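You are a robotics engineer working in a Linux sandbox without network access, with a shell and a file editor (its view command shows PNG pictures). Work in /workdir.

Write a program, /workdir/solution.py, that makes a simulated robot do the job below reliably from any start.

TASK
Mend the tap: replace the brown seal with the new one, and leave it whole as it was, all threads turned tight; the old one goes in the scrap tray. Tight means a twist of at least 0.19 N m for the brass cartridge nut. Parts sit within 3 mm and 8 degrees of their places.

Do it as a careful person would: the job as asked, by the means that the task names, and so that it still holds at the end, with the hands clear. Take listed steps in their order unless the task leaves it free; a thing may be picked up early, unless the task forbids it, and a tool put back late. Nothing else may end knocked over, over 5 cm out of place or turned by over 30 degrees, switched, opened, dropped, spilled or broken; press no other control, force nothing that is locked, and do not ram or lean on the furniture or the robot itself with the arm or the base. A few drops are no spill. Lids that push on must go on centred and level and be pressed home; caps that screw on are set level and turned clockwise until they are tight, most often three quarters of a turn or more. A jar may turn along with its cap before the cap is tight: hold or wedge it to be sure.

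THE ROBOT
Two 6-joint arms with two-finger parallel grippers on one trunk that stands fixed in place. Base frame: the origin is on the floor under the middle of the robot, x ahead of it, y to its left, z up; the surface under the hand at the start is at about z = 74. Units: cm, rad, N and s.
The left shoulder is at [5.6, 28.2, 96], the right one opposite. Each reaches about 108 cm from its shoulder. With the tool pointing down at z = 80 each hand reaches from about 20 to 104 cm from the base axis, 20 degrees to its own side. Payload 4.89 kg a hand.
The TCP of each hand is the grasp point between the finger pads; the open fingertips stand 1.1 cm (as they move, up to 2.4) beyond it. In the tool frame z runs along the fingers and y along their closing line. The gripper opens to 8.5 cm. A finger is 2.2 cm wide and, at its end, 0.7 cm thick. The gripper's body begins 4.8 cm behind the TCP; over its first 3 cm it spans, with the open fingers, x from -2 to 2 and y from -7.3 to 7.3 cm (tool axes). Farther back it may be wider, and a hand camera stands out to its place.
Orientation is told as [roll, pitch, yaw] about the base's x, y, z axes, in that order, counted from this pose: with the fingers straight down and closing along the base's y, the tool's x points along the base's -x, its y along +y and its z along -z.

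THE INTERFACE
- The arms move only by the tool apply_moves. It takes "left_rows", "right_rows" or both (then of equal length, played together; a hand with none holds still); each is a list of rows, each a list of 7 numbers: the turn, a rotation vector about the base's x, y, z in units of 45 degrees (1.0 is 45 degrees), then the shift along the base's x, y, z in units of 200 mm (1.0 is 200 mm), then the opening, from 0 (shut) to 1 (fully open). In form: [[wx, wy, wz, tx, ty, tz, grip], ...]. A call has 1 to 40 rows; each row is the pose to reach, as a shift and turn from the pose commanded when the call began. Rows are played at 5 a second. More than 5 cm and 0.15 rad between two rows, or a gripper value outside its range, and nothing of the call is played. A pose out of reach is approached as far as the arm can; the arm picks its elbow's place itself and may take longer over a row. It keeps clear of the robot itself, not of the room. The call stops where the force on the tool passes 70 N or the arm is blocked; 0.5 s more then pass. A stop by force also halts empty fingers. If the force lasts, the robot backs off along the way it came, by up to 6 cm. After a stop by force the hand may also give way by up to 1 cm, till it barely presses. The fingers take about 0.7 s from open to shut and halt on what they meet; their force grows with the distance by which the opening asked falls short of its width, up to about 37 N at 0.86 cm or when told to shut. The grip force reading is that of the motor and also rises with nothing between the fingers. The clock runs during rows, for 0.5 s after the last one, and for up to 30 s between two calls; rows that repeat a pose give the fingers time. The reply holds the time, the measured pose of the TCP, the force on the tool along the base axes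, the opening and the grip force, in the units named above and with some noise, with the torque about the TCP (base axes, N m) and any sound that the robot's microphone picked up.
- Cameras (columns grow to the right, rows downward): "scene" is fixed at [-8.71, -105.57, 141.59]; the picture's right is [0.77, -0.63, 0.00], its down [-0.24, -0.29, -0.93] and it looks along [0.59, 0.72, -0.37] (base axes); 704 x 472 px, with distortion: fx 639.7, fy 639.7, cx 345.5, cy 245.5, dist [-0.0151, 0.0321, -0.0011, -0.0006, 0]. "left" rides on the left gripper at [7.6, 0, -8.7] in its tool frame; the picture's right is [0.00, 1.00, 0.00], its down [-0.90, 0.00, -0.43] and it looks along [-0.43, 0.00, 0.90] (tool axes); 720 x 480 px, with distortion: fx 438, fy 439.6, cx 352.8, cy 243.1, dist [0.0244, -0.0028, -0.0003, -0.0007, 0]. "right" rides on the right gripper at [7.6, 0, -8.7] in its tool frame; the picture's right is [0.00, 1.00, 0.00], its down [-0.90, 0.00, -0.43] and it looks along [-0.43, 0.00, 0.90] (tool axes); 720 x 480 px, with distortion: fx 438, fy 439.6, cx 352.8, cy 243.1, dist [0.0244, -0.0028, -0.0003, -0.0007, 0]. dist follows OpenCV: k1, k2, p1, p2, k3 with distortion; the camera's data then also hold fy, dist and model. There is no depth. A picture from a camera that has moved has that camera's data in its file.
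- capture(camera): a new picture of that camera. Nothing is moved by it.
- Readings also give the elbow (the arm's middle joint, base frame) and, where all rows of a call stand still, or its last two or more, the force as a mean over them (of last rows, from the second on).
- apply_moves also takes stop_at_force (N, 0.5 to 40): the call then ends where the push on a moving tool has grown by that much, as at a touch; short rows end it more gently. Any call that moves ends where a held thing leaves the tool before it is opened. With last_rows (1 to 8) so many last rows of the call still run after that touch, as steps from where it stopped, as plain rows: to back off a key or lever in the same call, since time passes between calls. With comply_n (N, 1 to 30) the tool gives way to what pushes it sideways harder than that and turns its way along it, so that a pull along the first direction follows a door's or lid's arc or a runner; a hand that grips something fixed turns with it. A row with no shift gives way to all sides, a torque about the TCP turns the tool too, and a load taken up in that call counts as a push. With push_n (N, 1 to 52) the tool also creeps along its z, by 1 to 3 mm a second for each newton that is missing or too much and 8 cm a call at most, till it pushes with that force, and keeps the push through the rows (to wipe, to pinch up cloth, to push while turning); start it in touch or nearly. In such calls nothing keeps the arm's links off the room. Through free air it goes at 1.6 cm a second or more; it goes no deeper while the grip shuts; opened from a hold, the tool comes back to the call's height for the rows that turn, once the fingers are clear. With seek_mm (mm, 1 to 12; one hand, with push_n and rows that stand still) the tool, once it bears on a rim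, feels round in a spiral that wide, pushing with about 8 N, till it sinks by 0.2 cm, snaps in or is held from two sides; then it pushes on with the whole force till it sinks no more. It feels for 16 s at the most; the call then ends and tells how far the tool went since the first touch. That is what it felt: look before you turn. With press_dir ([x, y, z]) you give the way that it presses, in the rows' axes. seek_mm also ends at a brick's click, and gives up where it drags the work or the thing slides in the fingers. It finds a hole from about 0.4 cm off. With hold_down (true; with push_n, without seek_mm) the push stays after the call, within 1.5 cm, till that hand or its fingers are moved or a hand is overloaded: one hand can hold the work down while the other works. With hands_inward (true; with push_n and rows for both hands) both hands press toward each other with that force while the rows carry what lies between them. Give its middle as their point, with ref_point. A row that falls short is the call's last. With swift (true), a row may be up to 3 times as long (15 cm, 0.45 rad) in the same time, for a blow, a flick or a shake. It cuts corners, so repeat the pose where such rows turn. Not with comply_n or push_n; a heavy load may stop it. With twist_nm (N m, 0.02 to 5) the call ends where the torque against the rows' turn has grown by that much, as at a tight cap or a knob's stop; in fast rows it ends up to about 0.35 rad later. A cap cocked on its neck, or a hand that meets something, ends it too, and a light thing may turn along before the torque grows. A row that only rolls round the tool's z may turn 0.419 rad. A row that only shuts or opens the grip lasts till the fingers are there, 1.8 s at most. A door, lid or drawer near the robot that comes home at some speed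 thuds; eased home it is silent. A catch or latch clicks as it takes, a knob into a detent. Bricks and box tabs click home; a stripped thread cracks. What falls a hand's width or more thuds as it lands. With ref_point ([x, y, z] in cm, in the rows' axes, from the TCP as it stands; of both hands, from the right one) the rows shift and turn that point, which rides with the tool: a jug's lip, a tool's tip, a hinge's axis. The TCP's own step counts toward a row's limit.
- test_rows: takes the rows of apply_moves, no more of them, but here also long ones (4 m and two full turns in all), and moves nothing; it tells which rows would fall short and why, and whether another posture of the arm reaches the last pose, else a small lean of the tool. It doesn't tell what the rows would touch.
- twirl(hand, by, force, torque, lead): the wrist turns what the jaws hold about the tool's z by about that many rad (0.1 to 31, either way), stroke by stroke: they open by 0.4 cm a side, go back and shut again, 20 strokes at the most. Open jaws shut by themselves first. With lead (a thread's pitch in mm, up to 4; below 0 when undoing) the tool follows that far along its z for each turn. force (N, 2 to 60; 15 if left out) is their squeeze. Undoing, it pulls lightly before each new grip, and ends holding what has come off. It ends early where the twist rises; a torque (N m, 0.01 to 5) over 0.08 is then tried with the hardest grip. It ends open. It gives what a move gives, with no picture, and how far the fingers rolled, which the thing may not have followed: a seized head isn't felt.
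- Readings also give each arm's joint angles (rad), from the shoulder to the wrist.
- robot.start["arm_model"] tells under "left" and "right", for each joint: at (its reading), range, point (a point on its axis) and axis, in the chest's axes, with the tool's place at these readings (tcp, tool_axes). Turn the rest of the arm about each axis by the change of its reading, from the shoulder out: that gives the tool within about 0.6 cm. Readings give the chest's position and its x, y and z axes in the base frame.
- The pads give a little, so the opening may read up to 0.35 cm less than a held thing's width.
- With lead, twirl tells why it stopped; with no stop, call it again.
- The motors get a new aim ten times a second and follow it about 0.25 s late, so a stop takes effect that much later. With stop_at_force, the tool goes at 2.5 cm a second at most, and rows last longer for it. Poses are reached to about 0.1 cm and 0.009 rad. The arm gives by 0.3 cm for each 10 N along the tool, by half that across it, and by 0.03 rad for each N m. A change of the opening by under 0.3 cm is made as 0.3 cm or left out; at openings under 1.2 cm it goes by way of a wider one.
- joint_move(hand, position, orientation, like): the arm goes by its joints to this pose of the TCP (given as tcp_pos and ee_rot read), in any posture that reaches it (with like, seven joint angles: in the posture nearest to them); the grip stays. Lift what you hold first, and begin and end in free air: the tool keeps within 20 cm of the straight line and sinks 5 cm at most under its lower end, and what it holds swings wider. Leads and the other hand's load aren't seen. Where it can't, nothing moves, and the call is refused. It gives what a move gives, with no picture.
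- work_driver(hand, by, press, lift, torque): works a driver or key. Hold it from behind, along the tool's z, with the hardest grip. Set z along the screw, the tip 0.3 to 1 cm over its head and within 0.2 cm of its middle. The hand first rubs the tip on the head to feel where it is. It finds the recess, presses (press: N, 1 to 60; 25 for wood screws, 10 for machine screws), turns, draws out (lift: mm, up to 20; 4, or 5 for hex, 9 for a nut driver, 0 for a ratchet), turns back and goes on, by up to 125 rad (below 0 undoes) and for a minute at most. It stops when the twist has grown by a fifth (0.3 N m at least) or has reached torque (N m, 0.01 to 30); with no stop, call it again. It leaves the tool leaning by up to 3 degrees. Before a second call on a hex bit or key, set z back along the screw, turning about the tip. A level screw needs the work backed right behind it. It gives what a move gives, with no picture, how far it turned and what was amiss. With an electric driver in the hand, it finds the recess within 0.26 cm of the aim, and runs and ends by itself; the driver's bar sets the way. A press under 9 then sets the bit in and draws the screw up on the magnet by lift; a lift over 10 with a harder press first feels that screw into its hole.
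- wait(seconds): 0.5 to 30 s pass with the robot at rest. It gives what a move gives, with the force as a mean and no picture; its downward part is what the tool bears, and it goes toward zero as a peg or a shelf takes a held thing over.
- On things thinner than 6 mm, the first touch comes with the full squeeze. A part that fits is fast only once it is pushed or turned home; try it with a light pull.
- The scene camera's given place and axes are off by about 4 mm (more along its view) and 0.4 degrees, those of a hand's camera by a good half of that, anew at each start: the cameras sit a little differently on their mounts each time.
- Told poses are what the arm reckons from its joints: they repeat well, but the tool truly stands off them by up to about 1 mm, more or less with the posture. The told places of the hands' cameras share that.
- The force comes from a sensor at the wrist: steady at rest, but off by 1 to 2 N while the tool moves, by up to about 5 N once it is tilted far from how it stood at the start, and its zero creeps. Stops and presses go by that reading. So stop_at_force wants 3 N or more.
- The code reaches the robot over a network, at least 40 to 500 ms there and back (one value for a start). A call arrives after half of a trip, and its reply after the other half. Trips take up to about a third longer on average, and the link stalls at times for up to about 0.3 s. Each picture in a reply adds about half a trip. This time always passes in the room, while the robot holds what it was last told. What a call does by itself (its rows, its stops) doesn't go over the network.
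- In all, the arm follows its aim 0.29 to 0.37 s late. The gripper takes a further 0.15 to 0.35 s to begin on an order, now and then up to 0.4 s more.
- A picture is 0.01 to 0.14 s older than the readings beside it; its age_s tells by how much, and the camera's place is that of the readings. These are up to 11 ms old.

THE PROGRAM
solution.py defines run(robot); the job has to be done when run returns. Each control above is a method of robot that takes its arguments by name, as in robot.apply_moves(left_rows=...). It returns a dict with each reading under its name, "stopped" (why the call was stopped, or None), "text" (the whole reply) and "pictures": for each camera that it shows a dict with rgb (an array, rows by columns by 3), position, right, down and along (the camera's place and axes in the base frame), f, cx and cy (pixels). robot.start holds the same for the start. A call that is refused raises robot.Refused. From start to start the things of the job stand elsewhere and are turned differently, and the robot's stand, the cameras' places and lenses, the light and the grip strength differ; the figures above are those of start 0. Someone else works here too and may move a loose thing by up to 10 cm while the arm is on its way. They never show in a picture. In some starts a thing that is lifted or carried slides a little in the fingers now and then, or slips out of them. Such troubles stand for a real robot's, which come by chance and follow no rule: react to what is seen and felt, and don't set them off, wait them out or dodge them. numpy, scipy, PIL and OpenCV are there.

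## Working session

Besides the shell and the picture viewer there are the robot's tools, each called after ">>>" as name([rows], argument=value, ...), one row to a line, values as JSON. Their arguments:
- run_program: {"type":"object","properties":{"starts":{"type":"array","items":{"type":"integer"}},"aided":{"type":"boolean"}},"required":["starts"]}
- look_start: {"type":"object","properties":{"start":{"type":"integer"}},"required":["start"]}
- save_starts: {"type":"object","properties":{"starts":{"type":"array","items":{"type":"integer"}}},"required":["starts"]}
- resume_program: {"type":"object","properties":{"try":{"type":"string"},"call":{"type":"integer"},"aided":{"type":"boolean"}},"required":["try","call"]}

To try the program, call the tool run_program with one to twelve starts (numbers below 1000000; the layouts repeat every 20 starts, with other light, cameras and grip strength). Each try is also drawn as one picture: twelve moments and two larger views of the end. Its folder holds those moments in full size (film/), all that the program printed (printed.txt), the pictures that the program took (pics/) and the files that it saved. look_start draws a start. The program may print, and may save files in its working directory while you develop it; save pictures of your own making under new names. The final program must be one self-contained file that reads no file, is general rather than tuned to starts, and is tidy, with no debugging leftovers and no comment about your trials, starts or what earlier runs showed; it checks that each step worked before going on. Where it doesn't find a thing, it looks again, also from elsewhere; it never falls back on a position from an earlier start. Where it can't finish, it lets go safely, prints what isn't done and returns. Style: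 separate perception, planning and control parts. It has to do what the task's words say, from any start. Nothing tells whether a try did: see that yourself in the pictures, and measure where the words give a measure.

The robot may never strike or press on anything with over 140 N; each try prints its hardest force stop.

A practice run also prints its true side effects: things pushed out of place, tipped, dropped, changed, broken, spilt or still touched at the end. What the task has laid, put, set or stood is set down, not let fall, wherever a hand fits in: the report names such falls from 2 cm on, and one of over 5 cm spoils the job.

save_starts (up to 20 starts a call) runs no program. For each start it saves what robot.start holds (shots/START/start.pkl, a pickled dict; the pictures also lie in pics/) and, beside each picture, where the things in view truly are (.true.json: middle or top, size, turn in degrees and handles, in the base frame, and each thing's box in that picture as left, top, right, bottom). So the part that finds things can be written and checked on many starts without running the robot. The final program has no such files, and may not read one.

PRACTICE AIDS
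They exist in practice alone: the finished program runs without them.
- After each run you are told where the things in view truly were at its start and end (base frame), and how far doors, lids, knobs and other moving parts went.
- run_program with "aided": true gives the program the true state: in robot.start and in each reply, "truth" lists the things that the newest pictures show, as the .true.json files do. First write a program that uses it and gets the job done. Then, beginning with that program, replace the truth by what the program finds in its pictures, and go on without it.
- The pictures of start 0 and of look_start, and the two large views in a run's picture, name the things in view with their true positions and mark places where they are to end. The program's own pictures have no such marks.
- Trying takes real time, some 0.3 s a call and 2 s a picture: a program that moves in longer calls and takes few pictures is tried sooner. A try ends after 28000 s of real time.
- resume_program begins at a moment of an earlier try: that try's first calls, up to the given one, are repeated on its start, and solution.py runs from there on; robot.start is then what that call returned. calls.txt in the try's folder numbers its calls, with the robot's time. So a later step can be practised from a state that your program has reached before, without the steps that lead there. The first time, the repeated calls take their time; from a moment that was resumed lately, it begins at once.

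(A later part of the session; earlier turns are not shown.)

```bash
cd /workdir && ls && wc -l src/*.py && cat dev/mk.sh && cat src/a_head.py && cat src/c_plan.py
```

```text
dev
pics
runs
shots
solution.py
src
start0
   52 src/a_head.py
  195 src/b_see.py
  278 src/c_plan.py
  708 src/d_ctl.py
 1233 total
#!/bin/bash
# mk.sh [extra dev files]: dev build with logging; mk.sh final: clean build
cd /workdir; cat src/[a-z]_*.py > solution.py
[ "$1" = final ] || cat dev/wrap.py "$@" >> solution.py
python -m pyflakes solution.py 2>/dev/null; python -c "import ast;ast.parse(open('solution.py').read())"; wc -l solution.py
"""Mends the tap: strips it, swaps the brown seal for the new one and builds it up again.

Lengths are in cm and angles in rad, in the base frame. A heading is a direction on the table,
counted from the x axis. A hand's angles are its (yaw, pitch, roll); at yaw 0 its camera is on the
robot's side, and a positive pitch leans the hand away from its camera's side, camera on top.
"""

from dataclasses import dataclass, replace
from functools import partial

import cv2
import numpy as np
from scipy.spatial.transform import Rotation

TABLE = 74.0
PLATE_TOP = TABLE + 1.2
TRAY_FLOOR = TABLE + 0.4
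RAIL_TOP = TABLE + 1.4
THREAD_TOP = TABLE + 10.5
TAP_TOP = TABLE + 16.0
OPEN = 8.5


def toward(heading):
    return np.array([np.cos(heading), np.sin(heading)])


def wrap(angle):
    return (angle + np.pi) % (2 * np.pi) - np.pi


def distance(a, b):
    return np.linalg.norm(np.subtract(a, b), axis=-1)


def grid(*axes):
    return np.stack(np.meshgrid(*axes, indexing="ij"), -1).reshape(-1, len(axes))


def tool_axes(yaw, pitch=0.0, roll=0.0):
    return Rotation.from_euler("xyz", [roll, pitch, yaw]).as_matrix() @ np.diag([-1.0, 1.0, -1.0])


def finger_points(opening):
    """Corners of the two fingers with their links, in the tool frame."""
    tip = 2.4 - 1.3 * (opening / OPEN) ** 2.5
    inner = opening / 2
    outline = [(1.1, inner, tip), (1.1, inner + 0.8, tip), (1.2, inner, tip - 3.7),
               (1.4, inner + 1.9, tip - 3.7), (2.0, inner + 2.8, -4.8), (2.0, inner + 3.0, -6.5)]
    return [np.array([(sx * x, sy * y, z) for x, y, z in outline for sx in (-1, 1)]) for sy in (-1, 1)]


# ======================================================================================
# Planning
# ======================================================================================

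@dataclass(frozen=True)
class Grip:
    """Where the fingers take a thing."""
    width: float
    height: float           # of the TCP above the thing's underside, with the hand upright
    reach: float = 0.0      # from the thing's axis, along its arm
    aside: float = 0.0      # from the thing's axis, to the left of its arm
    close_to: float = 0.0   # the opening to ask for; rubber is only squashed so far


@dataclass(frozen=True, eq=False)
class Thing:
    name: str
    pattern: tuple
    radius: float
    height: float
    grips: tuple = ()       # the first is the one for fitting it
    seat: float = TABLE     # height of its underside on the tap
    slot: tuple = (0, 0)    # where it is best laid down, from the tap
    arm: float = 0.0        # length of its arm, from its axis
    roll: float = 0.0       # how far it has rolled over, about its heading

    def upturned(self, pattern, grip):
        return replace(self, roll=np.pi, pattern=pattern, grips=(grip,))

    def on_its_side(self, pattern, grip):
        return replace(self, roll=np.pi / 2, pattern=pattern, grips=(grip,), height=2 * self.radius)


LEVER = Thing("lever", LEVER_TOP, 2.2, 2.55, (Grip(4.4, 2.6), Grip(2.0, 3.0, 4.5)), TABLE + 13.45, (-24, -3), 8.8)
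DOME = Thing("dome", DOME_TOP, 2.8, 3.6, (Grip(5.6, 3.0),), TABLE + 9.55, (-28, 19))
NUT = Thing("nut", NUT_TOP, 2.45, 3.0, (Grip(4.9, 3.05),), TABLE + 9.5, (-24, 8))
BEARING = Thing("bearing ring", WHITE_RING, 2.6, 0.7, (Grip(5.2, 2.17),), TABLE + 8.8, (-13, -1))
SPOUT = Thing("spout", SPOUT_TOP, 2.6, 3.5, (Grip(2.6, 3.2, 5.0), Grip(2.6, 3.2, 9.0)), TABLE + 5.3, (-12, 10), 11.8)
OLD_SEAL = Thing("old seal", BROWN_RING, 2.65, 0.7, (Grip(5.3, 2.45, close_to=3.2),), TABLE + 4.6, (-20, 23))
NEW_SEAL = replace(OLD_SEAL, name="new seal", pattern=BLACK_RING, slot=(-18, -14))
SCRAP_TRAY = Thing("scrap tray", TRAY, 6.0, 2.4)
SEAL_REST = Thing("seal rest", REST, 3.5, 1.4)
STACK = (LEVER, DOME, NUT, BEARING, SPOUT)

# Where a thing may hang on the column short of its seat.
PERCHES = {DOME: NUT.seat + NUT.height, BEARING: THREAD_TOP, SPOUT: THREAD_TOP, OLD_SEAL: THREAD_TOP, NEW_SEAL: THREAD_TOP}

# The forms in which a part may lie after a fall.
FALLEN = {
    LEVER: (LEVER.upturned(LEVER_BOTTOM, Grip(2.0, 2.5, 4.0)),
            *(LEVER.on_its_side(pattern, Grip(0.7, 2.9, 4.0, aside)) for aside, pattern in LEVER_SIDE.items())),
    DOME: (DOME.upturned(DOME_BOTTOM, DOME.grips[0]), DOME.on_its_side(DOME_SIDE, Grip(5.6, 3.8))),
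    NUT: (NUT.upturned(NUT_BOTTOM, NUT.grips[0]), NUT.on_its_side(NUT_SIDE, Grip(4.9, 3.5))),
    SPOUT: (SPOUT.upturned(SPOUT_BOTTOM, Grip(2.6, 2.5, 5.0)),
            *(SPOUT.on_its_side(pattern, Grip(1.4, 3.0, 5.0, aside)) for aside, pattern in SPOUT_SIDE.items())),
}

BOXES = {SCRAP_TRAY: (17.0, 12.0, TRAY_FLOOR), SEAL_REST: (9.0, 7.0, RAIL_TOP)}
PLATE_SIZE = np.array([11.0, 14.0])
SAFE = TAP_TOP + 5.0    # at this height of the TCP, the hand and its load pass over everything
HIGH = TAP_TOP + 19.0
MEETING = np.array([50.0, 0.0, TAP_TOP + 22])   # where a part passes from hand to hand
LOOK_GAP = 7.0      # a face this far below the TCP lies in the middle of the hand's picture
MARGIN = 0.8        # the least gap between the hand and what it is not to touch
SCAN = 22.0         # half the side of the square that one look from high up covers
REACH = 85.0        # from the shoulder's upright axis, with the hand pointing down
LEAN = 0.9          # the pitch at which the fingers reach a seal past the column
ON_COLUMN, AT_THE_TIPS = (0.6, 0, 0.7), (-0.33, 0, 1.5)     # where a seal sits between leaning fingers
WRIST_RANGE = 2.7   # the yaw that the wrist allows to either side of the arm's own heading


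def recognise(view, thing, levels, centre, reach):
    """The best match of a thing, upright or fallen, at any of the levels. A barrel's cues are the least telling."""
    matches = [replace(detect(view, (form or thing).pattern, level, centre, reach), fallen=form)
               for form in (None, *FALLEN.get(thing, ())) for level in levels]
    return max(matches, key=lambda match: match.score - 0.2 * np.sin((match.fallen or thing).roll))


def hand_points(opening):
    """Points on the outside of the fingers, the gripper's body and the camera, in the tool frame."""
    body = [(*4.4 * toward(angle), z) for angle in np.arange(8) * np.pi / 4 for z in (-7.8, -12, -17)]
    return np.vstack([*finger_points(opening), grid([-2, 2], [-3, 0, 3], [-4.8]), body,
                      grid([5.5, 10.0], [-2.5, 0, 2.5], [-7, -11])])


@dataclass(frozen=True)
class Hold:
    """How a thing sits in a hand: the hand's yaw from the thing's heading, and its pitch."""
    grip: Grip
    turn: float = np.pi
    pitch: float = 0.0

    @property
    def opening(self):
        return min(self.grip.width + 2.0, OPEN)

    def hand_pose(self, xy, level, heading):
        """The TCP and the angles for the thing at this place. A leaning pad bears with its lower corner."""
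        angles = np.array([heading + self.turn, self.pitch, 0.0])
        tip = finger_points(self.grip.close_to or self.grip.width)[0][0, 2]
        point = [*xy + self.grip.reach * toward(heading) + self.grip.aside * toward(heading + np.pi / 2),
                 level + self.grip.height - tip + 0.3 * abs(np.sin(self.pitch))]
        return point - tool_axes(*angles) @ [-0.8 * np.sign(self.pitch), 0, tip], angles


def leaning_pose(xy, level, yaw, in_hand, pitch=LEAN):
    """The TCP and the angles for a level seal at xy, with its middle at `in_hand` in the tool frame."""
    angles = (yaw, pitch, 0)
    return np.array([*xy, level + OLD_SEAL.height / 2]) - tool_axes(*angles) @ in_hand, angles


def posts_of(thing, place):
    """A thing as upright cylinders (x, y, radius, bottom, top)."""
    heights = (place.level, place.level + thing.height)
    if thing in BOXES:
        length, width, _ = BOXES[thing]
        along, across = toward(place.heading), toward(place.heading + np.pi / 2)
        spots = grid(np.linspace(-1, 1, 9) * (length / 2 - 0.6), np.linspace(-1, 1, 7) * (width / 2 - 0.6))
        if thing is SCRAP_TRAY:
            spots = spots[(np.abs(spots) > 0.9 * spots.max(0)).any(1)]
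        return [(*place.xy + a * along + b * across, 0.8, *heights) for a, b in spots]
    arm = [(*place.xy + step * toward(place.heading), 1.4, *heights) for step in np.arange(3.0, thing.arm - 0.5, 1.0)]
    return [(*place.xy, thing.radius, *heights), *arm]


class Bench:
    """What is known of the bench: the tap's axis, its parts' headings, and where things were last seen."""

    def __init__(self, tap):
        self.tap = tap
        self.headings = {}
        self.places = {}
        self.handled = set()    # the things that may have left their seats

    def seat_of(self, part):
        return Sighting(self.tap, part.seat, self.headings.get(part, np.pi), 1.0)

    def lies_in(self, box, xy, margin):
        if box not in self.places:
            return False
        place, (length, width, _) = self.places[box], BOXES[box]
        offset = np.abs([(xy - place.xy) @ toward(place.heading + turn) for turn in (0, np.pi / 2)])
        return bool(np.all(offset < np.array([length, width]) / 2 - margin))

    def level(self, xy):
        """The height of the surface that bears a thing at xy."""
        for box, margin in ((SCRAP_TRAY, 0.5), (SEAL_REST, 2.0)):
            if self.lies_in(box, xy, margin):
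                return BOXES[box][2]
        return PLATE_TOP if np.all(np.abs(xy - self.tap) < PLATE_SIZE / 2) else TABLE

    def levels_on_tap(self, thing):
        """The heights at which a thing may be on the column, from the top down."""
        return [PERCHES[thing], thing.seat] if thing in self.handled and thing in PERCHES else [thing.seat]

    def posts(self, but):
        """The tap's column and the known things as upright cylinders (x, y, radius, bottom, top)."""
        things = [posts_of(thing, place) for thing, place in self.places.items() if thing not in but]
        return np.vstack([[(*self.tap, 2.8, PLATE_TOP, TAP_TOP)], *things])

    def solids(self, thing):
        """Corner points of what may hide a thing, or be mistaken for it."""
        harmless = [*BOXES, thing] if thing in STACK else [*BOXES, OLD_SEAL, NEW_SEAL]
        rim = np.array([toward(angle) for angle in np.arange(8) * np.pi / 4])
        return [np.array([(*(x, y) + radius * point, z) for point in rim for z in heights])
                for x, y, radius, *heights in self.posts(harmless)]

    def backdrop(self):
        """Corner points of the strip behind the tap, where the leaflets stand."""
        return np.array([*self.tap, TABLE]) + grid([10, 50], [-70, 70], [0])

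    def gap(self, points, but):
        """The least distance from the points to anything but the given thing."""
        posts = self.posts([but])
        beside = distance(points[:, None, :2], posts[:, :2]) - posts[:, 2]
        return np.maximum(beside, points[:, None, 2] - posts[:, 4]).min()

    def hand_gap(self, tcp, angles, opening, but):
        return self.gap(tcp + hand_points(opening) @ tool_axes(*angles).T, but)


def bearing(shoulder, point):
    return np.arctan2(*(point[:2] - shoulder)[::-1])


def wrist_allows(shoulder, point, yaw):
    return abs(wrap(yaw - bearing(shoulder, point))) < WRIST_RANGE


def plan_look(bench, shoulder, thing, place):
    """The TCP and the angles for a close look at a thing: as low as LOOK_GAP where there is room."""
    best = place.heading + np.pi if thing.arm else 0.0
    lowest = place.level + thing.height + (20.0 if thing is SCRAP_TRAY else LOOK_GAP)
    for z in (lowest, max(lowest, TAP_TOP + 4)):
        for turn in (0, 0.8, -0.8, 1.6, -1.6):
            tcp, yaw = np.array([*place.xy, z]), best + turn
            if wrist_allows(shoulder, tcp, yaw) and bench.hand_gap(tcp, (yaw, 0, 0), OPEN, thing) > MARGIN:
                return tcp, (yaw, 0, 0)
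    return np.array([*place.xy, TAP_TOP + 10]), (0, 0, 0)


def plan_survey(shoulder, xy):
    """Three poses from which the camera looks at a spot at a slant, each from another side."""
    yaws = bearing(shoulder, xy) + np.array([-1.9, 0, 1.9])
    return [(np.array([*xy - 4.5 * toward(yaw), SAFE]), (yaw, 0, 0)) for yaw in yaws]


def fitting_hold(bench, shoulder, part, place):
    """The hold in which a part goes on the tap, if it can be had where the part lies."""
    hold = Hold(part.grips[0])
    if place.fallen or place.level != TABLE or distance(place.xy, shoulder) > REACH:
        return None
    if plan_look(bench, shoulder, part, place)[0][2] > TABLE + part.height + LOOK_GAP + 0.1:
        return None
    for heading in [place.heading] if part.arm else np.pi + np.linspace(0, np.pi / 2, 4):
        tcp, angles = hold.hand_pose(place.xy, place.level, heading)
        if not wrist_allows(shoulder, tcp, angles[0]) or bench.hand_gap(tcp, angles, hold.opening, part) < MARGIN:
            return None
    return hold


def any_hold(bench, shoulder, thing, place):
    """The hold that keeps the hand clearest of other things; a round thing's heading is left as given."""
    def merit(hold):
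        tcp, angles = hold.hand_pose(place.xy, place.level, place.heading)
        if not wrist_allows(shoulder, tcp, angles[0]):
            return -np.inf
        gap = min(bench.hand_gap(tcp, angles, hold.opening, thing), 1.5)
        return gap - abs(hold.pitch) - 0.3 * thing.grips.index(hold.grip) - 0.05 * abs(wrap(angles[0]))

    turns = (np.pi, 0.0) if thing.arm else (np.pi / 2, -np.pi / 2) if 0 < thing.roll < np.pi else np.arange(24) * np.pi / 12
    pitches = (0.0,) if thing.roll else (0.0, 0.5, -0.5)
    return max((Hold(grip, turn, pitch) for grip in thing.grips for turn in turns for pitch in pitches), key=merit)


def plan_handover(part, form, hold, side):
    """How a fallen part passes to the other hand, which is to hold it upright; `side` is 1 from the left hand.

    Each hand leans by half of the part's roll, on a diagonal that keeps both wrists from lining up.
    The giver holds the part by its arm; where there is none, the two pairs of fingers cross.
    Gives the giver's pose, the taker's pose and the taker's hold.
    """
    def presenting(thing, how, angles):
        tcp, upright = how.hand_pose(np.zeros(2), -thing.height / 2, 0.0)
        return MEETING + tool_axes(*angles) @ tool_axes(*upright).T @ tcp, angles

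    yaw, lean = side * np.pi / 4, form.roll / 2
    taken = Hold(Grip(2 * part.radius, min(part.height, 3.0)), hold.turn if part.arm else np.pi)
    giving = (yaw, 0, -side * lean) if part.arm else (-yaw, -lean, 0)
    return presenting(form, hold, giving), presenting(part, taken, (yaw, 0, side * lean)), taken


def free_slot(bench, shoulder, part, hold):
    """A place in front of the tap, as near to the part's own slot as there is room."""
    def merit(place):
        posts = np.array(posts_of(part, place))
        room = bench.gap(np.c_[posts[:, :2], np.full(len(posts), TABLE)], part) - part.radius
        tcp, angles = hold.hand_pose(place.xy, TABLE, place.heading)
        gap = bench.hand_gap(tcp, angles, hold.opening, part)
        return 10 * min(room, 3.5) + 20 * min(gap, 1.5) - distance(place.xy, bench.tap + part.slot)

    heading = bench.headings[part] if part.arm else -hold.turn + (np.pi / 2 if hold.pitch > 0 else 0)
    spots = np.vstack([part.slot, grid(np.arange(-30, -11, 3), np.arange(-20, 24, 3))])
    return max((Sighting(bench.tap + spot, TABLE, heading, 1.0) for spot in spots), key=merit)


def plan_search(bench, thing):
    """Spots to look down from: where the thing was last seen, round the tap, then all over the bench.

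    Each comes with the middle of the square to scan, which keeps to the bench.
    """
    around = [(-14, 0), (-30, 8), (-5, 0), (-12, 24), (-32, 28), (2, 20), (0, -18), (-14, -26), (-32, -20)]
    spots = [bench.places[thing].xy - (5, 0)] if thing in bench.places else []
    spots += [bench.tap + spot for spot in around]
    limits = bench.tap + np.array([(-46, -46), (14, 46)]) + [[SCAN], [-SCAN]]
    return [(spot, np.clip(spot + (4, 0), *limits)) for spot in spots]
```

```bash
cd /workdir && sed -n 1,520p src/d_ctl.py
```

```text
# ======================================================================================
# Control
# ======================================================================================

class Setback(Exception):
    """A step went wrong in a way that another try can put right."""


class Failure(Exception):
    """The job can't be finished."""


def row_shares(rows, settle):
    """For each row of a call, the share of the way that it has come; the last `settle` rows stand still."""
    count = int(np.clip(np.ceil(rows), 1, 40 - settle))
    return np.minimum(np.arange(1, count + settle + 1) / count, 1)[:, None]


class Arm:
    """One arm with its gripper and camera.

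    Each move lands a little off the pose commanded, and the next is counted from the commanded pose.
    So that pose is kept track of (`aim`, `aim_axes`) beside the measured one (`tcp`, `axes`).
    """

    def __init__(self, robot, side):
        self.robot, self.side = robot, side
        start = robot.start
        self.shoulder = np.array(start["chest position"][:2]) + start["arm_model"][side]["point"][0][:2]
        self.waiting = np.array([40.0, np.sign(self.shoulder[1]) * 55, HIGH + 3])
        self.outward = np.sign(self.shoulder[1]) * np.pi / 2    # the heading to the arm's own side
        self.angles = np.array(start[side + "_ee_rot"][::-1], float)
        self.opening = OPEN
        self.load = None            # the grip in which it holds something
        self.bias = np.zeros(2)     # the camera's error in a close look, along the tool's x and y
        self._read(start)
        self.aim, self.aim_axes = self.tcp, self.axes

    def _read(self, reply):
        side = self.side
        self.tcp, self.force, self.torque = (np.array(reply[f"{side}_{name}"]) for name in ("tcp_pos", "force", "torque"))
        self.axes = tool_axes(*reply[side + "_ee_rot"][::-1])
        self.width, self.squeeze = reply[side + "_grip_width"], reply[side + "_grip_force"]
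        self.stopped = reply.get("stopped") or ""
        self.heard = " ".join(line for line in reply.get("text", "").splitlines() if "heard" in line)

    def _play(self, turns, shifts, **options):
        rows = [[*turn / (np.pi / 4), *shift / 20, self.opening / OPEN] for turn, shift in zip(turns, shifts)]
        self._read(self.robot.apply_moves(**{self.side + "_rows": np.array(rows).tolist()}, **options))
        aim, aim_axes = self.aim + shifts[-1], Rotation.from_rotvec(turns[-1]).as_matrix() @ self.aim_axes
        fell_short = self.stopped or distance(self.tcp, aim) > 2.5 or np.abs(self.axes - aim_axes).max() > 0.1
        self.aim, self.aim_axes = (self.tcp, self.axes) if fell_short else (aim, aim_axes)
        if self.load and not self.holds(self.load):
            self.load = None
            raise Setback("it slipped out of the fingers")

    def holds(self, grip):
        if grip.close_to:
            return self.squeeze > 1.2 and self.width > grip.close_to - 0.05
        return abs(self.width - grip.width) < 0.25

    def shift(self, by, step=3.0, settle=1, **options):
        shares = row_shares(np.linalg.norm(by) / step, settle)
        self._play(shares * np.zeros(3), shares * np.array(by, float), **options)

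    def rise(self, by, **options):
        self.shift([0, 0, by], **options)

    def _glide(self, tcp, angles, step):
        turn = angles - self.angles
        slack = Rotation.from_matrix(self.aim_axes @ tool_axes(*self.angles).T).as_rotvec()
        rows = max(distance(tcp, self.aim) / step, (np.abs(turn).sum() + np.linalg.norm(slack)) / 0.125)
        shares = row_shares(rows, 1)
        path = self.angles + shares * turn
        rotations = Rotation.from_rotvec((1 - shares) * slack).as_matrix() @ [tool_axes(*point) for point in path]
        try:
            self._play(Rotation.from_matrix(rotations @ self.aim_axes.T).as_rotvec(), shares * (tcp - self.aim))
        finally:
            self.angles = path[np.abs(rotations - self.aim_axes).sum((1, 2)).argmin()]

    def move(self, tcp, angles=None, step=3.0, within=0.3):
        """Goes straight to a pose through free air."""
        tcp, angles = np.array(tcp, float), np.array(self.angles if angles is None else angles, float)
        while np.abs(angles - self.angles).sum() > 2.8:
            share = 2.4 / np.abs(angles - self.angles).sum()
            self.move(self.aim + share * (tcp - self.aim), self.angles + share * (angles - self.angles), step, 3.0)
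        for _ in range(3):
            self._glide(tcp, angles, step)
            if self.stopped and "left the tool" not in self.stopped:
                raise Setback(f"the {self.side} arm was stopped on its way")
            if distance(self.tcp, tcp) < within and np.abs(self.angles - angles).max() < 0.02:
                self.aim = self.aim + 0.2 * (self.tcp - self.aim)
                return
            self.aim = self.tcp
        raise Setback(f"the {self.side} arm can't get there")

    def lift_clear(self, step=3.0):
        self.move([*self.aim[:2], SAFE], step=step)

    def travel(self, tcp, angles, opening=None, within=0.3):
        """Goes up, over and down to a pose."""
        tcp, angles = np.array(tcp, float), np.array(angles, float)
        ahead = bearing(self.shoulder, tcp)
        angles[0] = ahead + np.clip(wrap(angles[0] - ahead), -WRIST_RANGE, WRIST_RANGE)
        if distance(tcp[:2], self.aim[:2]) > 1.5 or np.abs(angles - self.angles).max() > 0.2:
            if self.aim[2] < SAFE - 0.5:
                self.lift_clear()
            self.opening = opening or self.opening
            if tcp[2] < SAFE - 0.5:
                self.move([*tcp[:2], SAFE], angles)
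        self.opening = opening or self.opening
        self.move(tcp, angles, 3.0 if tcp[2] > SAFE - 0.5 else 2.0, within)

    def touch_down(self, z, force=5.0, step=0.4):
        """Goes down to z, or till it touches; tells whether it touched."""
        self.rise(z - self.aim[2], step=step, stop_at_force=force)
        return bool(self.stopped)

    def roll(self, angle, step=0.41, **options):
        """Turns the upright hand about its own axis; gives the yaw it went through."""
        shares = row_shares(abs(angle) / step, 1)
        before = self.angles[0]
        try:
            self._play(-shares * angle * self.aim_axes[:, 2], shares * np.zeros(3), **options)
        finally:
            middle = before + angle / 2
            self.angles[0] = middle + wrap(np.arctan2(-self.aim_axes[1, 0], -self.aim_axes[0, 0]) - middle)
        return self.angles[0] - before

    def set_fingers(self, opening):
        self.load, self.opening = None, opening
        self.shift([0, 0, 0], settle=2)

    def try_to_take(self, grip):
        """Shuts the fingers; opens them again unless they meet what the grip expects."""
        for _ in range(2 if grip.close_to else 1):
            self.set_fingers(grip.close_to)
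        if self.holds(grip):
            self.load = grip
        else:
            self.set_fingers(min(grip.width + 2.0, OPEN))
        return self.load is not None

    def take(self, grip):
        if not self.try_to_take(grip):
            raise Setback("the fingers did not find it")

    def look(self, hidden=()):
        picture = self.robot.capture(camera=self.side)["pictures"][self.side]
        fingers = [self.tcp + finger @ self.axes.T for finger in finger_points(self.width)]
        return View({**picture, "position": picture["position"] - self.axes[:, :2] @ self.bias}, [*hidden, *fingers])

    def back_out(self):
        back = -8 * self.aim_axes[:, 2]
        self.move(self.aim + back, step=1.5)
        self.move(self.aim + back, (0, 0, 0))
        self.retreat()

    def retreat(self):
        if distance(self.tcp, self.waiting) > 3:
            self.move([*self.aim[:2], max(self.aim[2], HIGH - 5)])
            self.travel(self.waiting, (0, 0, 0), OPEN, within=3)


TRIES = 8
LIKELY, SURE = 0.38, 0.5        # the least scores of a match, to follow it up and to rely on it
SLIDE = 1.2                     # how far a part may have slid in the fingers and still count as seated
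STROKE = (-1.95, 2.65)          # the yaws between which the hand turns the nut
THREAD, LEAD = 8 * np.pi, 0.15 / (2 * np.pi)
TIGHT = 0.38                    # N m, twice what is asked
PECKS = [0.22 * ring * toward(angle + ring) for ring in (1, 2) for angle in np.arange(5) * 2 * np.pi / 5]


class Mender:
    """The steps of the job."""

    def __init__(self, robot):
        self.right, self.left = Arm(robot, "right"), Arm(robot, "left")
        self.bench = None

    def other(self, arm):
        return self.left if arm is self.right else self.right

    def use(self, arm):
        self.other(arm).retreat()
        return arm

    def arm_for(self, xy):
        return self.use(self.right if distance(xy, self.right.shoulder) < REACH else self.left)

    def persist(self, name, step):
        """Runs a step, again after each setback."""
        for _ in range(TRIES):
            try:
                return step()
            except Setback as setback:
                print(f"Trying again to {name}: {setback}.")
                self.free_hands()
        raise Failure("too many setbacks")

    # ---------------------------------------------------------------- looking

    def find_tap(self):
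        """Finds the tap's axis and its lever's heading. Two opposite looks cancel the camera's error."""
        arm = self.use(self.right)
        for spot in np.array([(55, -3), (50, -30), (45, 20), (35, -10), (70, -10)]):
            arm.travel([*spot, HIGH], (0, 0, 0), OPEN)
            overview = arm.look()
            plate = detect(overview, PLATE, PLATE_TOP, spot + (8, 0), 35)
            if plate.score < 0.25:
                continue
            arm.travel([*plate.xy, HIGH - 5], (0, 0, 0))
            lever = detect(arm.look(), LEVER.pattern, LEVER.seat, plate.xy, 6)
            if lever.score > 0.3:
                break
        else:
            raise Failure("the tap is nowhere to be seen")
        looks = []
        for yaw in (-np.pi / 2, np.pi / 2):
            arm.travel([*lever.xy, TAP_TOP + LOOK_GAP], (yaw, 0, 0))
            looks.append(detect(arm.look(), LEVER.pattern, LEVER.seat, lever.xy, 2))
        if min(look.score for look in looks) < 0.3 or distance(looks[0].xy, looks[1].xy) > 1.8:
            raise Setback("the looks at the lever disagree")
        self.bench = bench = Bench((looks[0].xy + looks[1].xy) / 2)
        arm.bias = arm.axes[:2, :2].T @ (looks[1].xy - bench.tap)
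        bench.headings[LEVER] = looks[0].heading + wrap(looks[1].heading - looks[0].heading) / 2
        for box in BOXES:
            sighting = detect(overview, box.pattern, TABLE, bench.tap, 42)
            if sighting.score > 0.35:
                bench.places[box] = sighting

    def see_on_tap(self, part, level):
        """Looks at the lever or the spout on the tap, from straight over its arm; None if it is not there."""
        arm, tap = self.use(self.right), self.bench.tap
        heading = self.bench.headings.get(part, self.bench.headings[LEVER])
        for _ in range(5):
            arm.travel([*tap, TAP_TOP + LOOK_GAP], (heading + np.pi, 0, 0), OPEN)
            view = arm.look()
            if part is LEVER:
                seen = detect(view, part.pattern, level, tap, 2)
            else:
                seen = sighting_at(view, [SPOUT_ARM], best_heading(view, [SPOUT_ARM], tap, level))
            if seen.score > SURE and abs(wrap(seen.heading - heading)) < 0.1:
                return seen
            heading = seen.heading if seen.score > 0.3 else heading - 1.25
        return None

    def note_spout(self):
        spout = self.see_on_tap(SPOUT, SPOUT.seat)
        if spout is None:
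            raise Setback("the spout can't be made out")
        self.bench.headings[SPOUT] = spout.heading
        self.bench.places[SPOUT] = spout

    def look_closely(self, thing, place):
        """Follows a thing till a close look agrees with the one before it."""
        bench = self.bench
        for _ in range(5):
            arm = self.arm_for(place.xy)
            arm.travel(*plan_look(bench, arm.shoulder, thing, place), OPEN)
            level = TABLE if thing in BOXES else bench.level(place.xy)
            latest = detect(arm.look(bench.solids(thing)), thing.pattern, level, place.xy, 11)
            if latest.score < SURE:
                return None
            agrees = distance(latest.xy, place.xy) < 0.7 and (not thing.arm or abs(wrap(latest.heading - place.heading)) < 0.2)
            place = bench.places[thing] = latest
            if agrees:
                return place
        return None

    def make_out(self, part, place):
        """Tells from three sides in which form a part lies."""
        arm, views = self.arm_for(place.xy), Survey()
        for pose in plan_survey(arm.shoulder, place.xy):
            arm.travel(*pose, OPEN)
            views.append(arm.look(self.bench.solids(part)))
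        return recognise(views, part, np.linspace(TABLE, PLATE_TOP, 3), place.xy, 4)

    def find(self, thing):
        """Where a thing lies on the bench, or None."""
        bench = self.bench
        if thing in bench.places and (place := self.look_closely(thing, bench.places[thing])):
            return place
        for spot, middle in plan_search(bench, thing):
            arm = self.arm_for(spot)
            arm.travel([*spot, HIGH - 4], (0, 0, 0), OPEN)
            view = arm.look(bench.solids(thing) + ([] if thing in BOXES else [bench.backdrop()]))
            guess = recognise(view, thing, [TABLE + (0 if thing in BOXES else 0.5)], middle, SCAN)
            if guess.score < LIKELY:
                continue
            if thing in FALLEN:
                place = self.make_out(thing, guess)
                if place.score > LIKELY and (place.fallen or place.level != TABLE):
                    return place
            if place := self.look_closely(thing, guess):
                return place
        bench.places.pop(thing, None)
        return None

    # ---------------------------------------------------------------- handling

    def reach_for(self, arm, hold, place):
        """Brings the open fingers round a thing."""
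        tcp, angles = hold.hand_pose(place.xy, place.level, place.heading)
        arm.travel(tcp + [0, 0, 4.5], angles, hold.opening)
        arm.touch_down(tcp[2], 6.0, 0.5)

    def lay_down(self, arm, hold, place):
        tcp, angles = hold.hand_pose(place.xy, place.level, place.heading)
        arm.travel(tcp + [0, 0, 5.0], angles)
        arm.touch_down(tcp[2] - 1.0, 4.0, 0.3)
        arm.set_fingers(hold.opening)
        arm.rise(6.0)

    def park(self, arm, part, hold):
        self.bench.places.pop(part, None)
        slot = free_slot(self.bench, arm.shoulder, part, hold)
        self.lay_down(arm, hold, slot)
        self.bench.places[part] = slot

    def pick_anyhow(self, thing, place):
        arm = self.arm_for(place.xy)
        self.bench.places.pop(thing, None)
        hold = any_hold(self.bench, arm.shoulder, place.fallen or thing, place)
        self.reach_for(arm, hold, place)
        arm.take(hold.grip)
        return arm, hold

    def hand_over(self, giver, part, form, hold):
        """Passes a fallen part to the other hand, which takes it from its upper side."""
        taker = self.other(giver)
        giving, (tcp, angles), taken = plan_handover(part, form, hold, np.sign(giver.shoulder[1]))
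        giver.travel(giving[0], (giving[1][0], 0, 0))
        try:
            giver.move(*giving)
            taker.travel(tcp - 12 * tool_axes(*angles)[:, 2], angles, taken.opening)
            taker.move(tcp, step=1.5)
            taker.take(taken.grip)
        except Setback:
            taker.back_out()
            if giver.load:
                self.lay_down(giver, hold, free_slot(self.bench, giver.shoulder, part, hold))
            raise
        giver.set_fingers(hold.opening)
        giver.back_out()
        return taker, taken

    def tidy(self, part, place):
        """Moves a part from where it has come to lie to a free slot, turning it over if it has fallen."""
        arm, hold = self.pick_anyhow(part, place)
        if place.fallen:
            arm, hold = self.hand_over(arm, part, place.fallen, hold)
        self.park(arm, part, hold)
        if place.fallen and self.make_out(part, self.bench.places[part]).fallen:
            del self.bench.places[part]
            raise Setback("it still lies the wrong way up")

    def lower(self, arm, seat, patience=25):
        """Lowers a held part over the column till the TCP is at `seat`, feeling its way past rims."""
        unloaded, centre, pecks = arm.force, arm.aim[:2], iter(PECKS)
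        for _ in range(patience):
            arm.touch_down(seat - 0.7, 4.0)
            if arm.tcp[2] < seat + 0.3:
                return True
            arm.rise(-0.2, settle=2)
            push = arm.force - unloaded
            if push[2] > 2.5 and arm.tcp[2] < seat + SLIDE:
                return True
            if np.linalg.norm(push[:2]) > 1.5:
                arm.shift([*push[:2] * 0.025, 0.1])
            elif push[2] > 2.5:
                offset = next(pecks, None)
                if offset is None:
                    break
                arm.rise(0.6)
                arm.shift([*centre + offset - arm.aim[:2], 0])
        return False

    # ---------------------------------------------------------------- the nut

    def grip_nut(self, yaw, lift):
        arm = self.right
        arm.set_fingers(NUT.grips[0].width + 1.3)
        arm.roll(yaw - arm.angles[0])
        arm.move([*self.bench.tap, NUT.seat + NUT.grips[0].height + lift], (yaw, 0, 0))
        arm.take(NUT.grips[0])

    def feel_axis(self):
        """The fingers centre the hand on the fixed nut, along their closing line."""
        for yaw, axis in ((0.0, 1), (-np.pi / 2, 0)):
            self.grip_nut(yaw, 0.0)
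            self.bench.tap[axis] = self.right.tcp[axis]

    def unscrew(self):
        """Undoes the nut till it comes away with a light pull; ends holding it."""
        arm, turned = self.right, 0.0
        for stroke in range(10):
            self.grip_nut(STROKE[0], min(turned, THREAD) * LEAD)
            if stroke == 0:
                arm.roll(0.3, step=0.04)
            arm.rise(0.12)
            arm.roll(STROKE[1] - arm.angles[0])
            turned += STROKE[1] - STROKE[0]
            if turned > THREAD + 0.8:
                arm.rise(1.0, step=0.2, stop_at_force=6)
                if not arm.stopped:
                    return
        raise Failure("the nut does not come off")

    def snug_up(self, lift):
        """Takes a fresh grip and turns slowly till the twist is TIGHT; gives the angle the nut went freely."""
        arm, play, firm = self.right, 0.0, 0
        self.grip_nut(STROKE[1] - 1, lift)
        unloaded = arm.torque[2]
        while play < 1.0 and firm < 5:
            turned = -arm.roll(-0.05, step=0.025)
            twist = arm.torque[2] - unloaded
            if twist > TIGHT:
                break
            if twist > 0.7 * TIGHT:     # a weak grip slips before TIGHT
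                firm += 1
            else:
                play += max(turned, 0.02)
        return play

    def screw_down(self):
        """Turns the nut till a fresh grip finds it tight; tells whether it went all the way down its thread."""
        arm, turned = self.right, 0.0
        for _ in range(12):
            self.grip_nut(STROKE[1], max(THREAD - turned, 0) * LEAD)
            arm.rise(-0.15)
            turned -= arm.roll(STROKE[0] - STROKE[1], twist_nm=0.15)
            if not arm.stopped:
                continue
            for _ in range(4):
                play = self.snug_up(max(THREAD - turned, 0) * LEAD)
                turned += play
                if play < 0.08:
                    return turned > THREAD - 2.0
                if play > 0.9:
                    break
        raise Failure("the nut does not get tight")

    # ---------------------------------------------------------------- stripping and building

    def grip_on_tap(self, part):
        """Takes hold of a part on the tap, whether it is on its seat or hangs above it."""
        bench, arm, hold = self.bench, self.use(self.right), Hold(part.grips[0])
        for level in bench.levels_on_tap(part):
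            place = self.see_on_tap(part, level) if part.arm else bench.seat_of(part)
            if place:
                self.reach_for(arm, hold, replace(place, xy=bench.tap, level=level))
                if arm.try_to_take(hold.grip):
                    bench.handled.add(part)
                    bench.places.pop(part, None)
                    return hold
        raise Setback("it is not on the tap")

    def lift_off(self, part):
        """Takes a part off the tap and lays it on the bench."""
        arm, untouched = self.right, part not in self.bench.handled
        hold = self.grip_on_tap(part)
        if part is NUT:
            if untouched:
                self.feel_axis()
            self.unscrew()
        else:
            arm.rise(2.0, step=0.3)
        arm.lift_clear(1.5)
        self.park(arm, part, hold)

    def take_off(self, part):
        """Gets a part into a slot on the bench: from the tap, or from wherever a slip has left it."""
        place = self.find(part) if part in self.bench.handled else None
        if place:
            self.tidy(part, place)
        else:
            self.lift_off(part)

    def pick_for_fitting(self, part):
        """Takes a part off the bench so that its place in the hand is known."""
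        bench = self.bench
        for _ in range(TRIES):
            place = self.find(part)
            if place is None:
                self.lift_off(part)
            elif (hold := fitting_hold(bench, self.right.shoulder, part, place)) is None:
                self.tidy(part, place)
            else:
                break
        else:
            raise Failure(f"there is no way to take the {part.name}")
        arm, centre = self.use(self.right), place.xy
        if part.arm:
            self.reach_for(arm, hold, place)
        else:
            self.reach_for(arm, hold, replace(place, heading=1.5 * np.pi))
            arm.take(hold.grip)
            centre = arm.tcp[:2]
            arm.set_fingers(hold.opening)
            arm.roll(-arm.angles[0])
        arm.take(hold.grip)
        bench.places.pop(part)
        return Hold(replace(hold.grip, reach=(arm.tcp[:2] - centre) @ arm.axes[:2, 0], height=arm.tcp[2] - TABLE))

    def press_lever_home(self):
        """Presses on the lever's hub till it snaps on or sinks; tells whether it did."""
        arm, home = self.right, False
        arm.set_fingers(0.0)
        arm.move([*self.bench.tap, SAFE])
        unloaded = arm.force[2]
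        arm.touch_down(TAP_TOP + 1.5, 4.0, 0.25)
        touched = arm.tcp[2]
        while not home and arm.force[2] - unloaded < 32 and arm.tcp[2] > TAP_TOP + 1.0:
            arm.rise(-0.2, settle=2)
            home = "snap" in arm.heard or (arm.force[2] - unloaded > 25 and arm.tcp[2] < touched - 0.1)
        arm.lift_clear()
        return home

    def put_on(self, part):
```

```bash
cd /workdir && sed -n 520,720p src/d_ctl.py
```

```text
    def put_on(self, part):
        """Fits a part from the bench to its seat on the tap."""
        bench = self.bench
        hold, arm, seat = self.pick_for_fitting(part), self.right, bench.seat_of(part)
        tcp, angles = hold.hand_pose(seat.xy, seat.level, seat.heading)
        arm.travel([*tcp[:2], SAFE], angles)
        rests_at = tcp[2] + {NUT: THREAD * LEAD + 0.15, LEVER: 0.15}.get(part, 0.0)
        if not self.lower(arm, rests_at):
            arm.lift_clear(1.5)
            self.park(arm, part, hold)
            raise Setback("it does not go on")
        if part is NUT and not self.screw_down():
            self.lift_off(part)
            raise Setback("it got tight too early")
        arm.set_fingers(hold.opening)
        arm.lift_clear()
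        if (part is LEVER and not self.press_lever_home()) or (part.arm and not self.sits_right(part)):
            self.lift_off(part)
            raise Setback("it does not sit as it did")
        if part is SPOUT:
            bench.places[part] = seat

    def sits_right(self, part):
        seat = self.bench.seat_of(part)
        seen = self.see_on_tap(part, seat.level)
        return seen is not None and distance(seen.xy, seat.xy) < 0.3 and abs(wrap(seen.heading - seat.heading)) < 0.08

    # ---------------------------------------------------------------- the seals

    def grip_seal_on_tap(self, arm, seal):
        """Takes a seal that is round the column, leaning past it; gives the seal's level, or None."""
        for level in self.bench.levels_on_tap(seal):
            tcp, angles = leaning_pose(self.bench.tap, level, arm.outward, ON_COLUMN)
            arm.travel([*tcp[:2], SAFE], angles, 7.5)
            arm.touch_down(tcp[2], 5.0, 0.5)
            arm.set_fingers(seal.grips[0].close_to)
            if abs(arm.width - seal.grips[0].width) < 0.3:
                self.bench.handled.add(seal)
                return level
            arm.set_fingers(7.5)
            arm.lift_clear(1.5)
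        return None

    def carry_seal_off(self, arm, seal, place, yaw):
        """Draws the seal in the fingers up the column and lays it down."""
        arm.rise(SAFE - 7.5 - arm.tcp[2], step=0.5, stop_at_force=8)
        arm.lift_clear()
        arm.take(seal.grips[0])
        tcp, angles = leaning_pose(place.xy, place.level + 4.5, yaw, AT_THE_TIPS, 0.7)
        arm.travel(tcp, angles)
        arm.load = None
        arm.touch_down(tcp[2] - 5.3, 3.5, 0.3)
        arm.set_fingers(6.3)
        arm.rise(8.0)
        self.bench.places[seal] = place

    def find_box(self, box):
        """The middle of the tray's floor, or of the rest's rails."""
        place = self.find(box)
        if place is None:
            raise Failure(f"the {box.name} is nowhere to be seen")
        return replace(place, level=BOXES[box][2])

    def scrap_old_seal(self):
        """Gets the old seal into the tray: from the column, or from wherever a slip has left it."""
        bench = self.bench
        for _ in range(TRIES):
            tray = self.find_box(SCRAP_TRAY)
            place = self.find(OLD_SEAL) if OLD_SEAL in bench.handled else None
            if place is None:
                arm = self.use(self.left)
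                if self.grip_seal_on_tap(arm, OLD_SEAL) is None:
                    raise Setback("it is neither on the bench nor on the column")
                self.carry_seal_off(arm, OLD_SEAL, replace(tray, xy=tray.xy - (0, 1)), arm.outward)
            elif bench.lies_in(SCRAP_TRAY, place.xy, OLD_SEAL.radius):
                return
            else:
                self.move_seal(OLD_SEAL, place, tray)
        raise Failure("the old seal does not get into the tray")

    def move_seal(self, seal, place, goal):
        """Takes a seal off the bench to a goal, or to a slot from where the other arm can go on."""
        arm, hold = self.pick_anyhow(seal, place)
        if distance(goal.xy, arm.shoulder) > REACH + 5:
            self.park(arm, seal, hold)
        else:
            self.lay_down(arm, hold, replace(goal, heading=goal.heading - hold.turn))
            self.bench.places[seal] = goal

    def pick_new_seal(self):
        """Takes the new seal from its rest with a leaning hand; False if it is on its seat already."""
        bench = self.bench
        for _ in range(TRIES):
            rest = self.find_box(SEAL_REST)
            yaw = max(wrap(rest.heading + np.array([0, np.pi])), key=lambda way: toward(way) @ (rest.xy - bench.tap))
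            bench.places.setdefault(NEW_SEAL, rest)
            place = self.find(NEW_SEAL)
            if place is None:
                arm = self.use(self.right)
                level = self.grip_seal_on_tap(arm, NEW_SEAL)
                if level is None:
                    raise Setback("it is neither on the bench nor on the column")
                if level == NEW_SEAL.seat:
                    return False
                self.carry_seal_off(arm, NEW_SEAL, rest, yaw)
            elif distance(place.xy, rest.xy) > 1.5:
                self.move_seal(NEW_SEAL, place, replace(rest, heading=yaw))
            else:
                break
        else:
            raise Failure("the new seal does not get on its rest")
        arm = self.use(self.right)
        tcp, angles = leaning_pose(place.xy, rest.level, yaw, AT_THE_TIPS)
        arm.travel(tcp + [0, 0, 4.5], angles, 7.0)
        arm.touch_down(tcp[2], 4.0)
        arm.take(NEW_SEAL.grips[0])
        bench.handled.add(NEW_SEAL)
        bench.places.pop(NEW_SEAL)
        arm.rise(1.5, step=0.3)
        return True

    def centre_by_touch(self, arm):
        """Centres the held seal, by touching the cartridge with its inside from four sides."""
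        for way in np.eye(3)[[0, 1]]:
            middle, touches = arm.aim, []
            for sign in (1, -1):
                arm.shift(sign * 1.1 * way, step=0.07, stop_at_force=3.5)
                touches.append(arm.tcp @ way)
                arm.move(middle)
            arm.move(middle + (np.mean(touches) - middle @ way) * way)

    def fit_new_seal(self):
        arm, tap = self.right, self.bench.tap
        if self.pick_new_seal():
            tcp, angles = leaning_pose(tap, TAP_TOP + 0.3, arm.outward, AT_THE_TIPS)
            arm.travel([*tcp[:2], SAFE], angles)
            arm.move(tcp)
            arm.rise(-2.6, step=1.3, settle=4)      # briskly over the cartridge, which springs the seal round again
            arm.move(leaning_pose(tap, THREAD_TOP + 0.7, arm.outward, AT_THE_TIPS)[0], step=0.5)
            self.centre_by_touch(arm)
            seat = leaning_pose(tap, NEW_SEAL.seat, arm.outward, AT_THE_TIPS)[0][2] - 0.1
            if not self.lower(arm, seat, 8) or abs(arm.width - NEW_SEAL.grips[0].width) > 0.3:
                self.carry_seal_off(arm, NEW_SEAL, replace(self.bench.places[SEAL_REST], level=RAIL_TOP), arm.outward)
                raise Setback("it did not go down the column")
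        arm.set_fingers(6.5)
        arm.lift_clear()

    # ---------------------------------------------------------------- the whole job

    def steps(self):
        yield "find the tap", self.find_tap
        for part in STACK:
            yield f"take off the {part.name}", partial(self.take_off, part)
            if part is LEVER:
                yield "note how the spout stands", self.note_spout
        yield "put the old seal in the scrap tray", self.scrap_old_seal
        yield "fit the new seal", self.fit_new_seal
        for part in reversed(STACK):
            yield f"put back the {part.name}", partial(self.put_on, part)

    def free_hands(self):
        """Sets down, right where it is, whatever a hand still holds."""
        for arm in (self.right, self.left):
            if arm.load:
                arm.load = None
                arm.touch_down(TABLE + 2.0, 4.0)
                arm.set_fingers(min(arm.width + 2.0, OPEN))

    def stand_clear(self):
        self.free_hands()
        for arm in (self.right, self.left):
            try:
                arm.move([*arm.aim[:2], max(arm.aim[2], HIGH)])
            except Setback as setback:
                print(f"The {arm.side} hand stays where it is: {setback}.")


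def run(robot):
    mender = Mender(robot)
    steps = list(mender.steps())
    for index, (name, step) in enumerate(steps):
        try:
            mender.persist(name, step)
        except (Failure, robot.Refused) as failure:
            print(f"Stopped: {failure}. Not done: {'; '.join(name for name, _ in steps[index:])}.")
            break
    else:
        print("The tap is mended and the old seal lies in the scrap tray.")
    mender.stand_clear()
```

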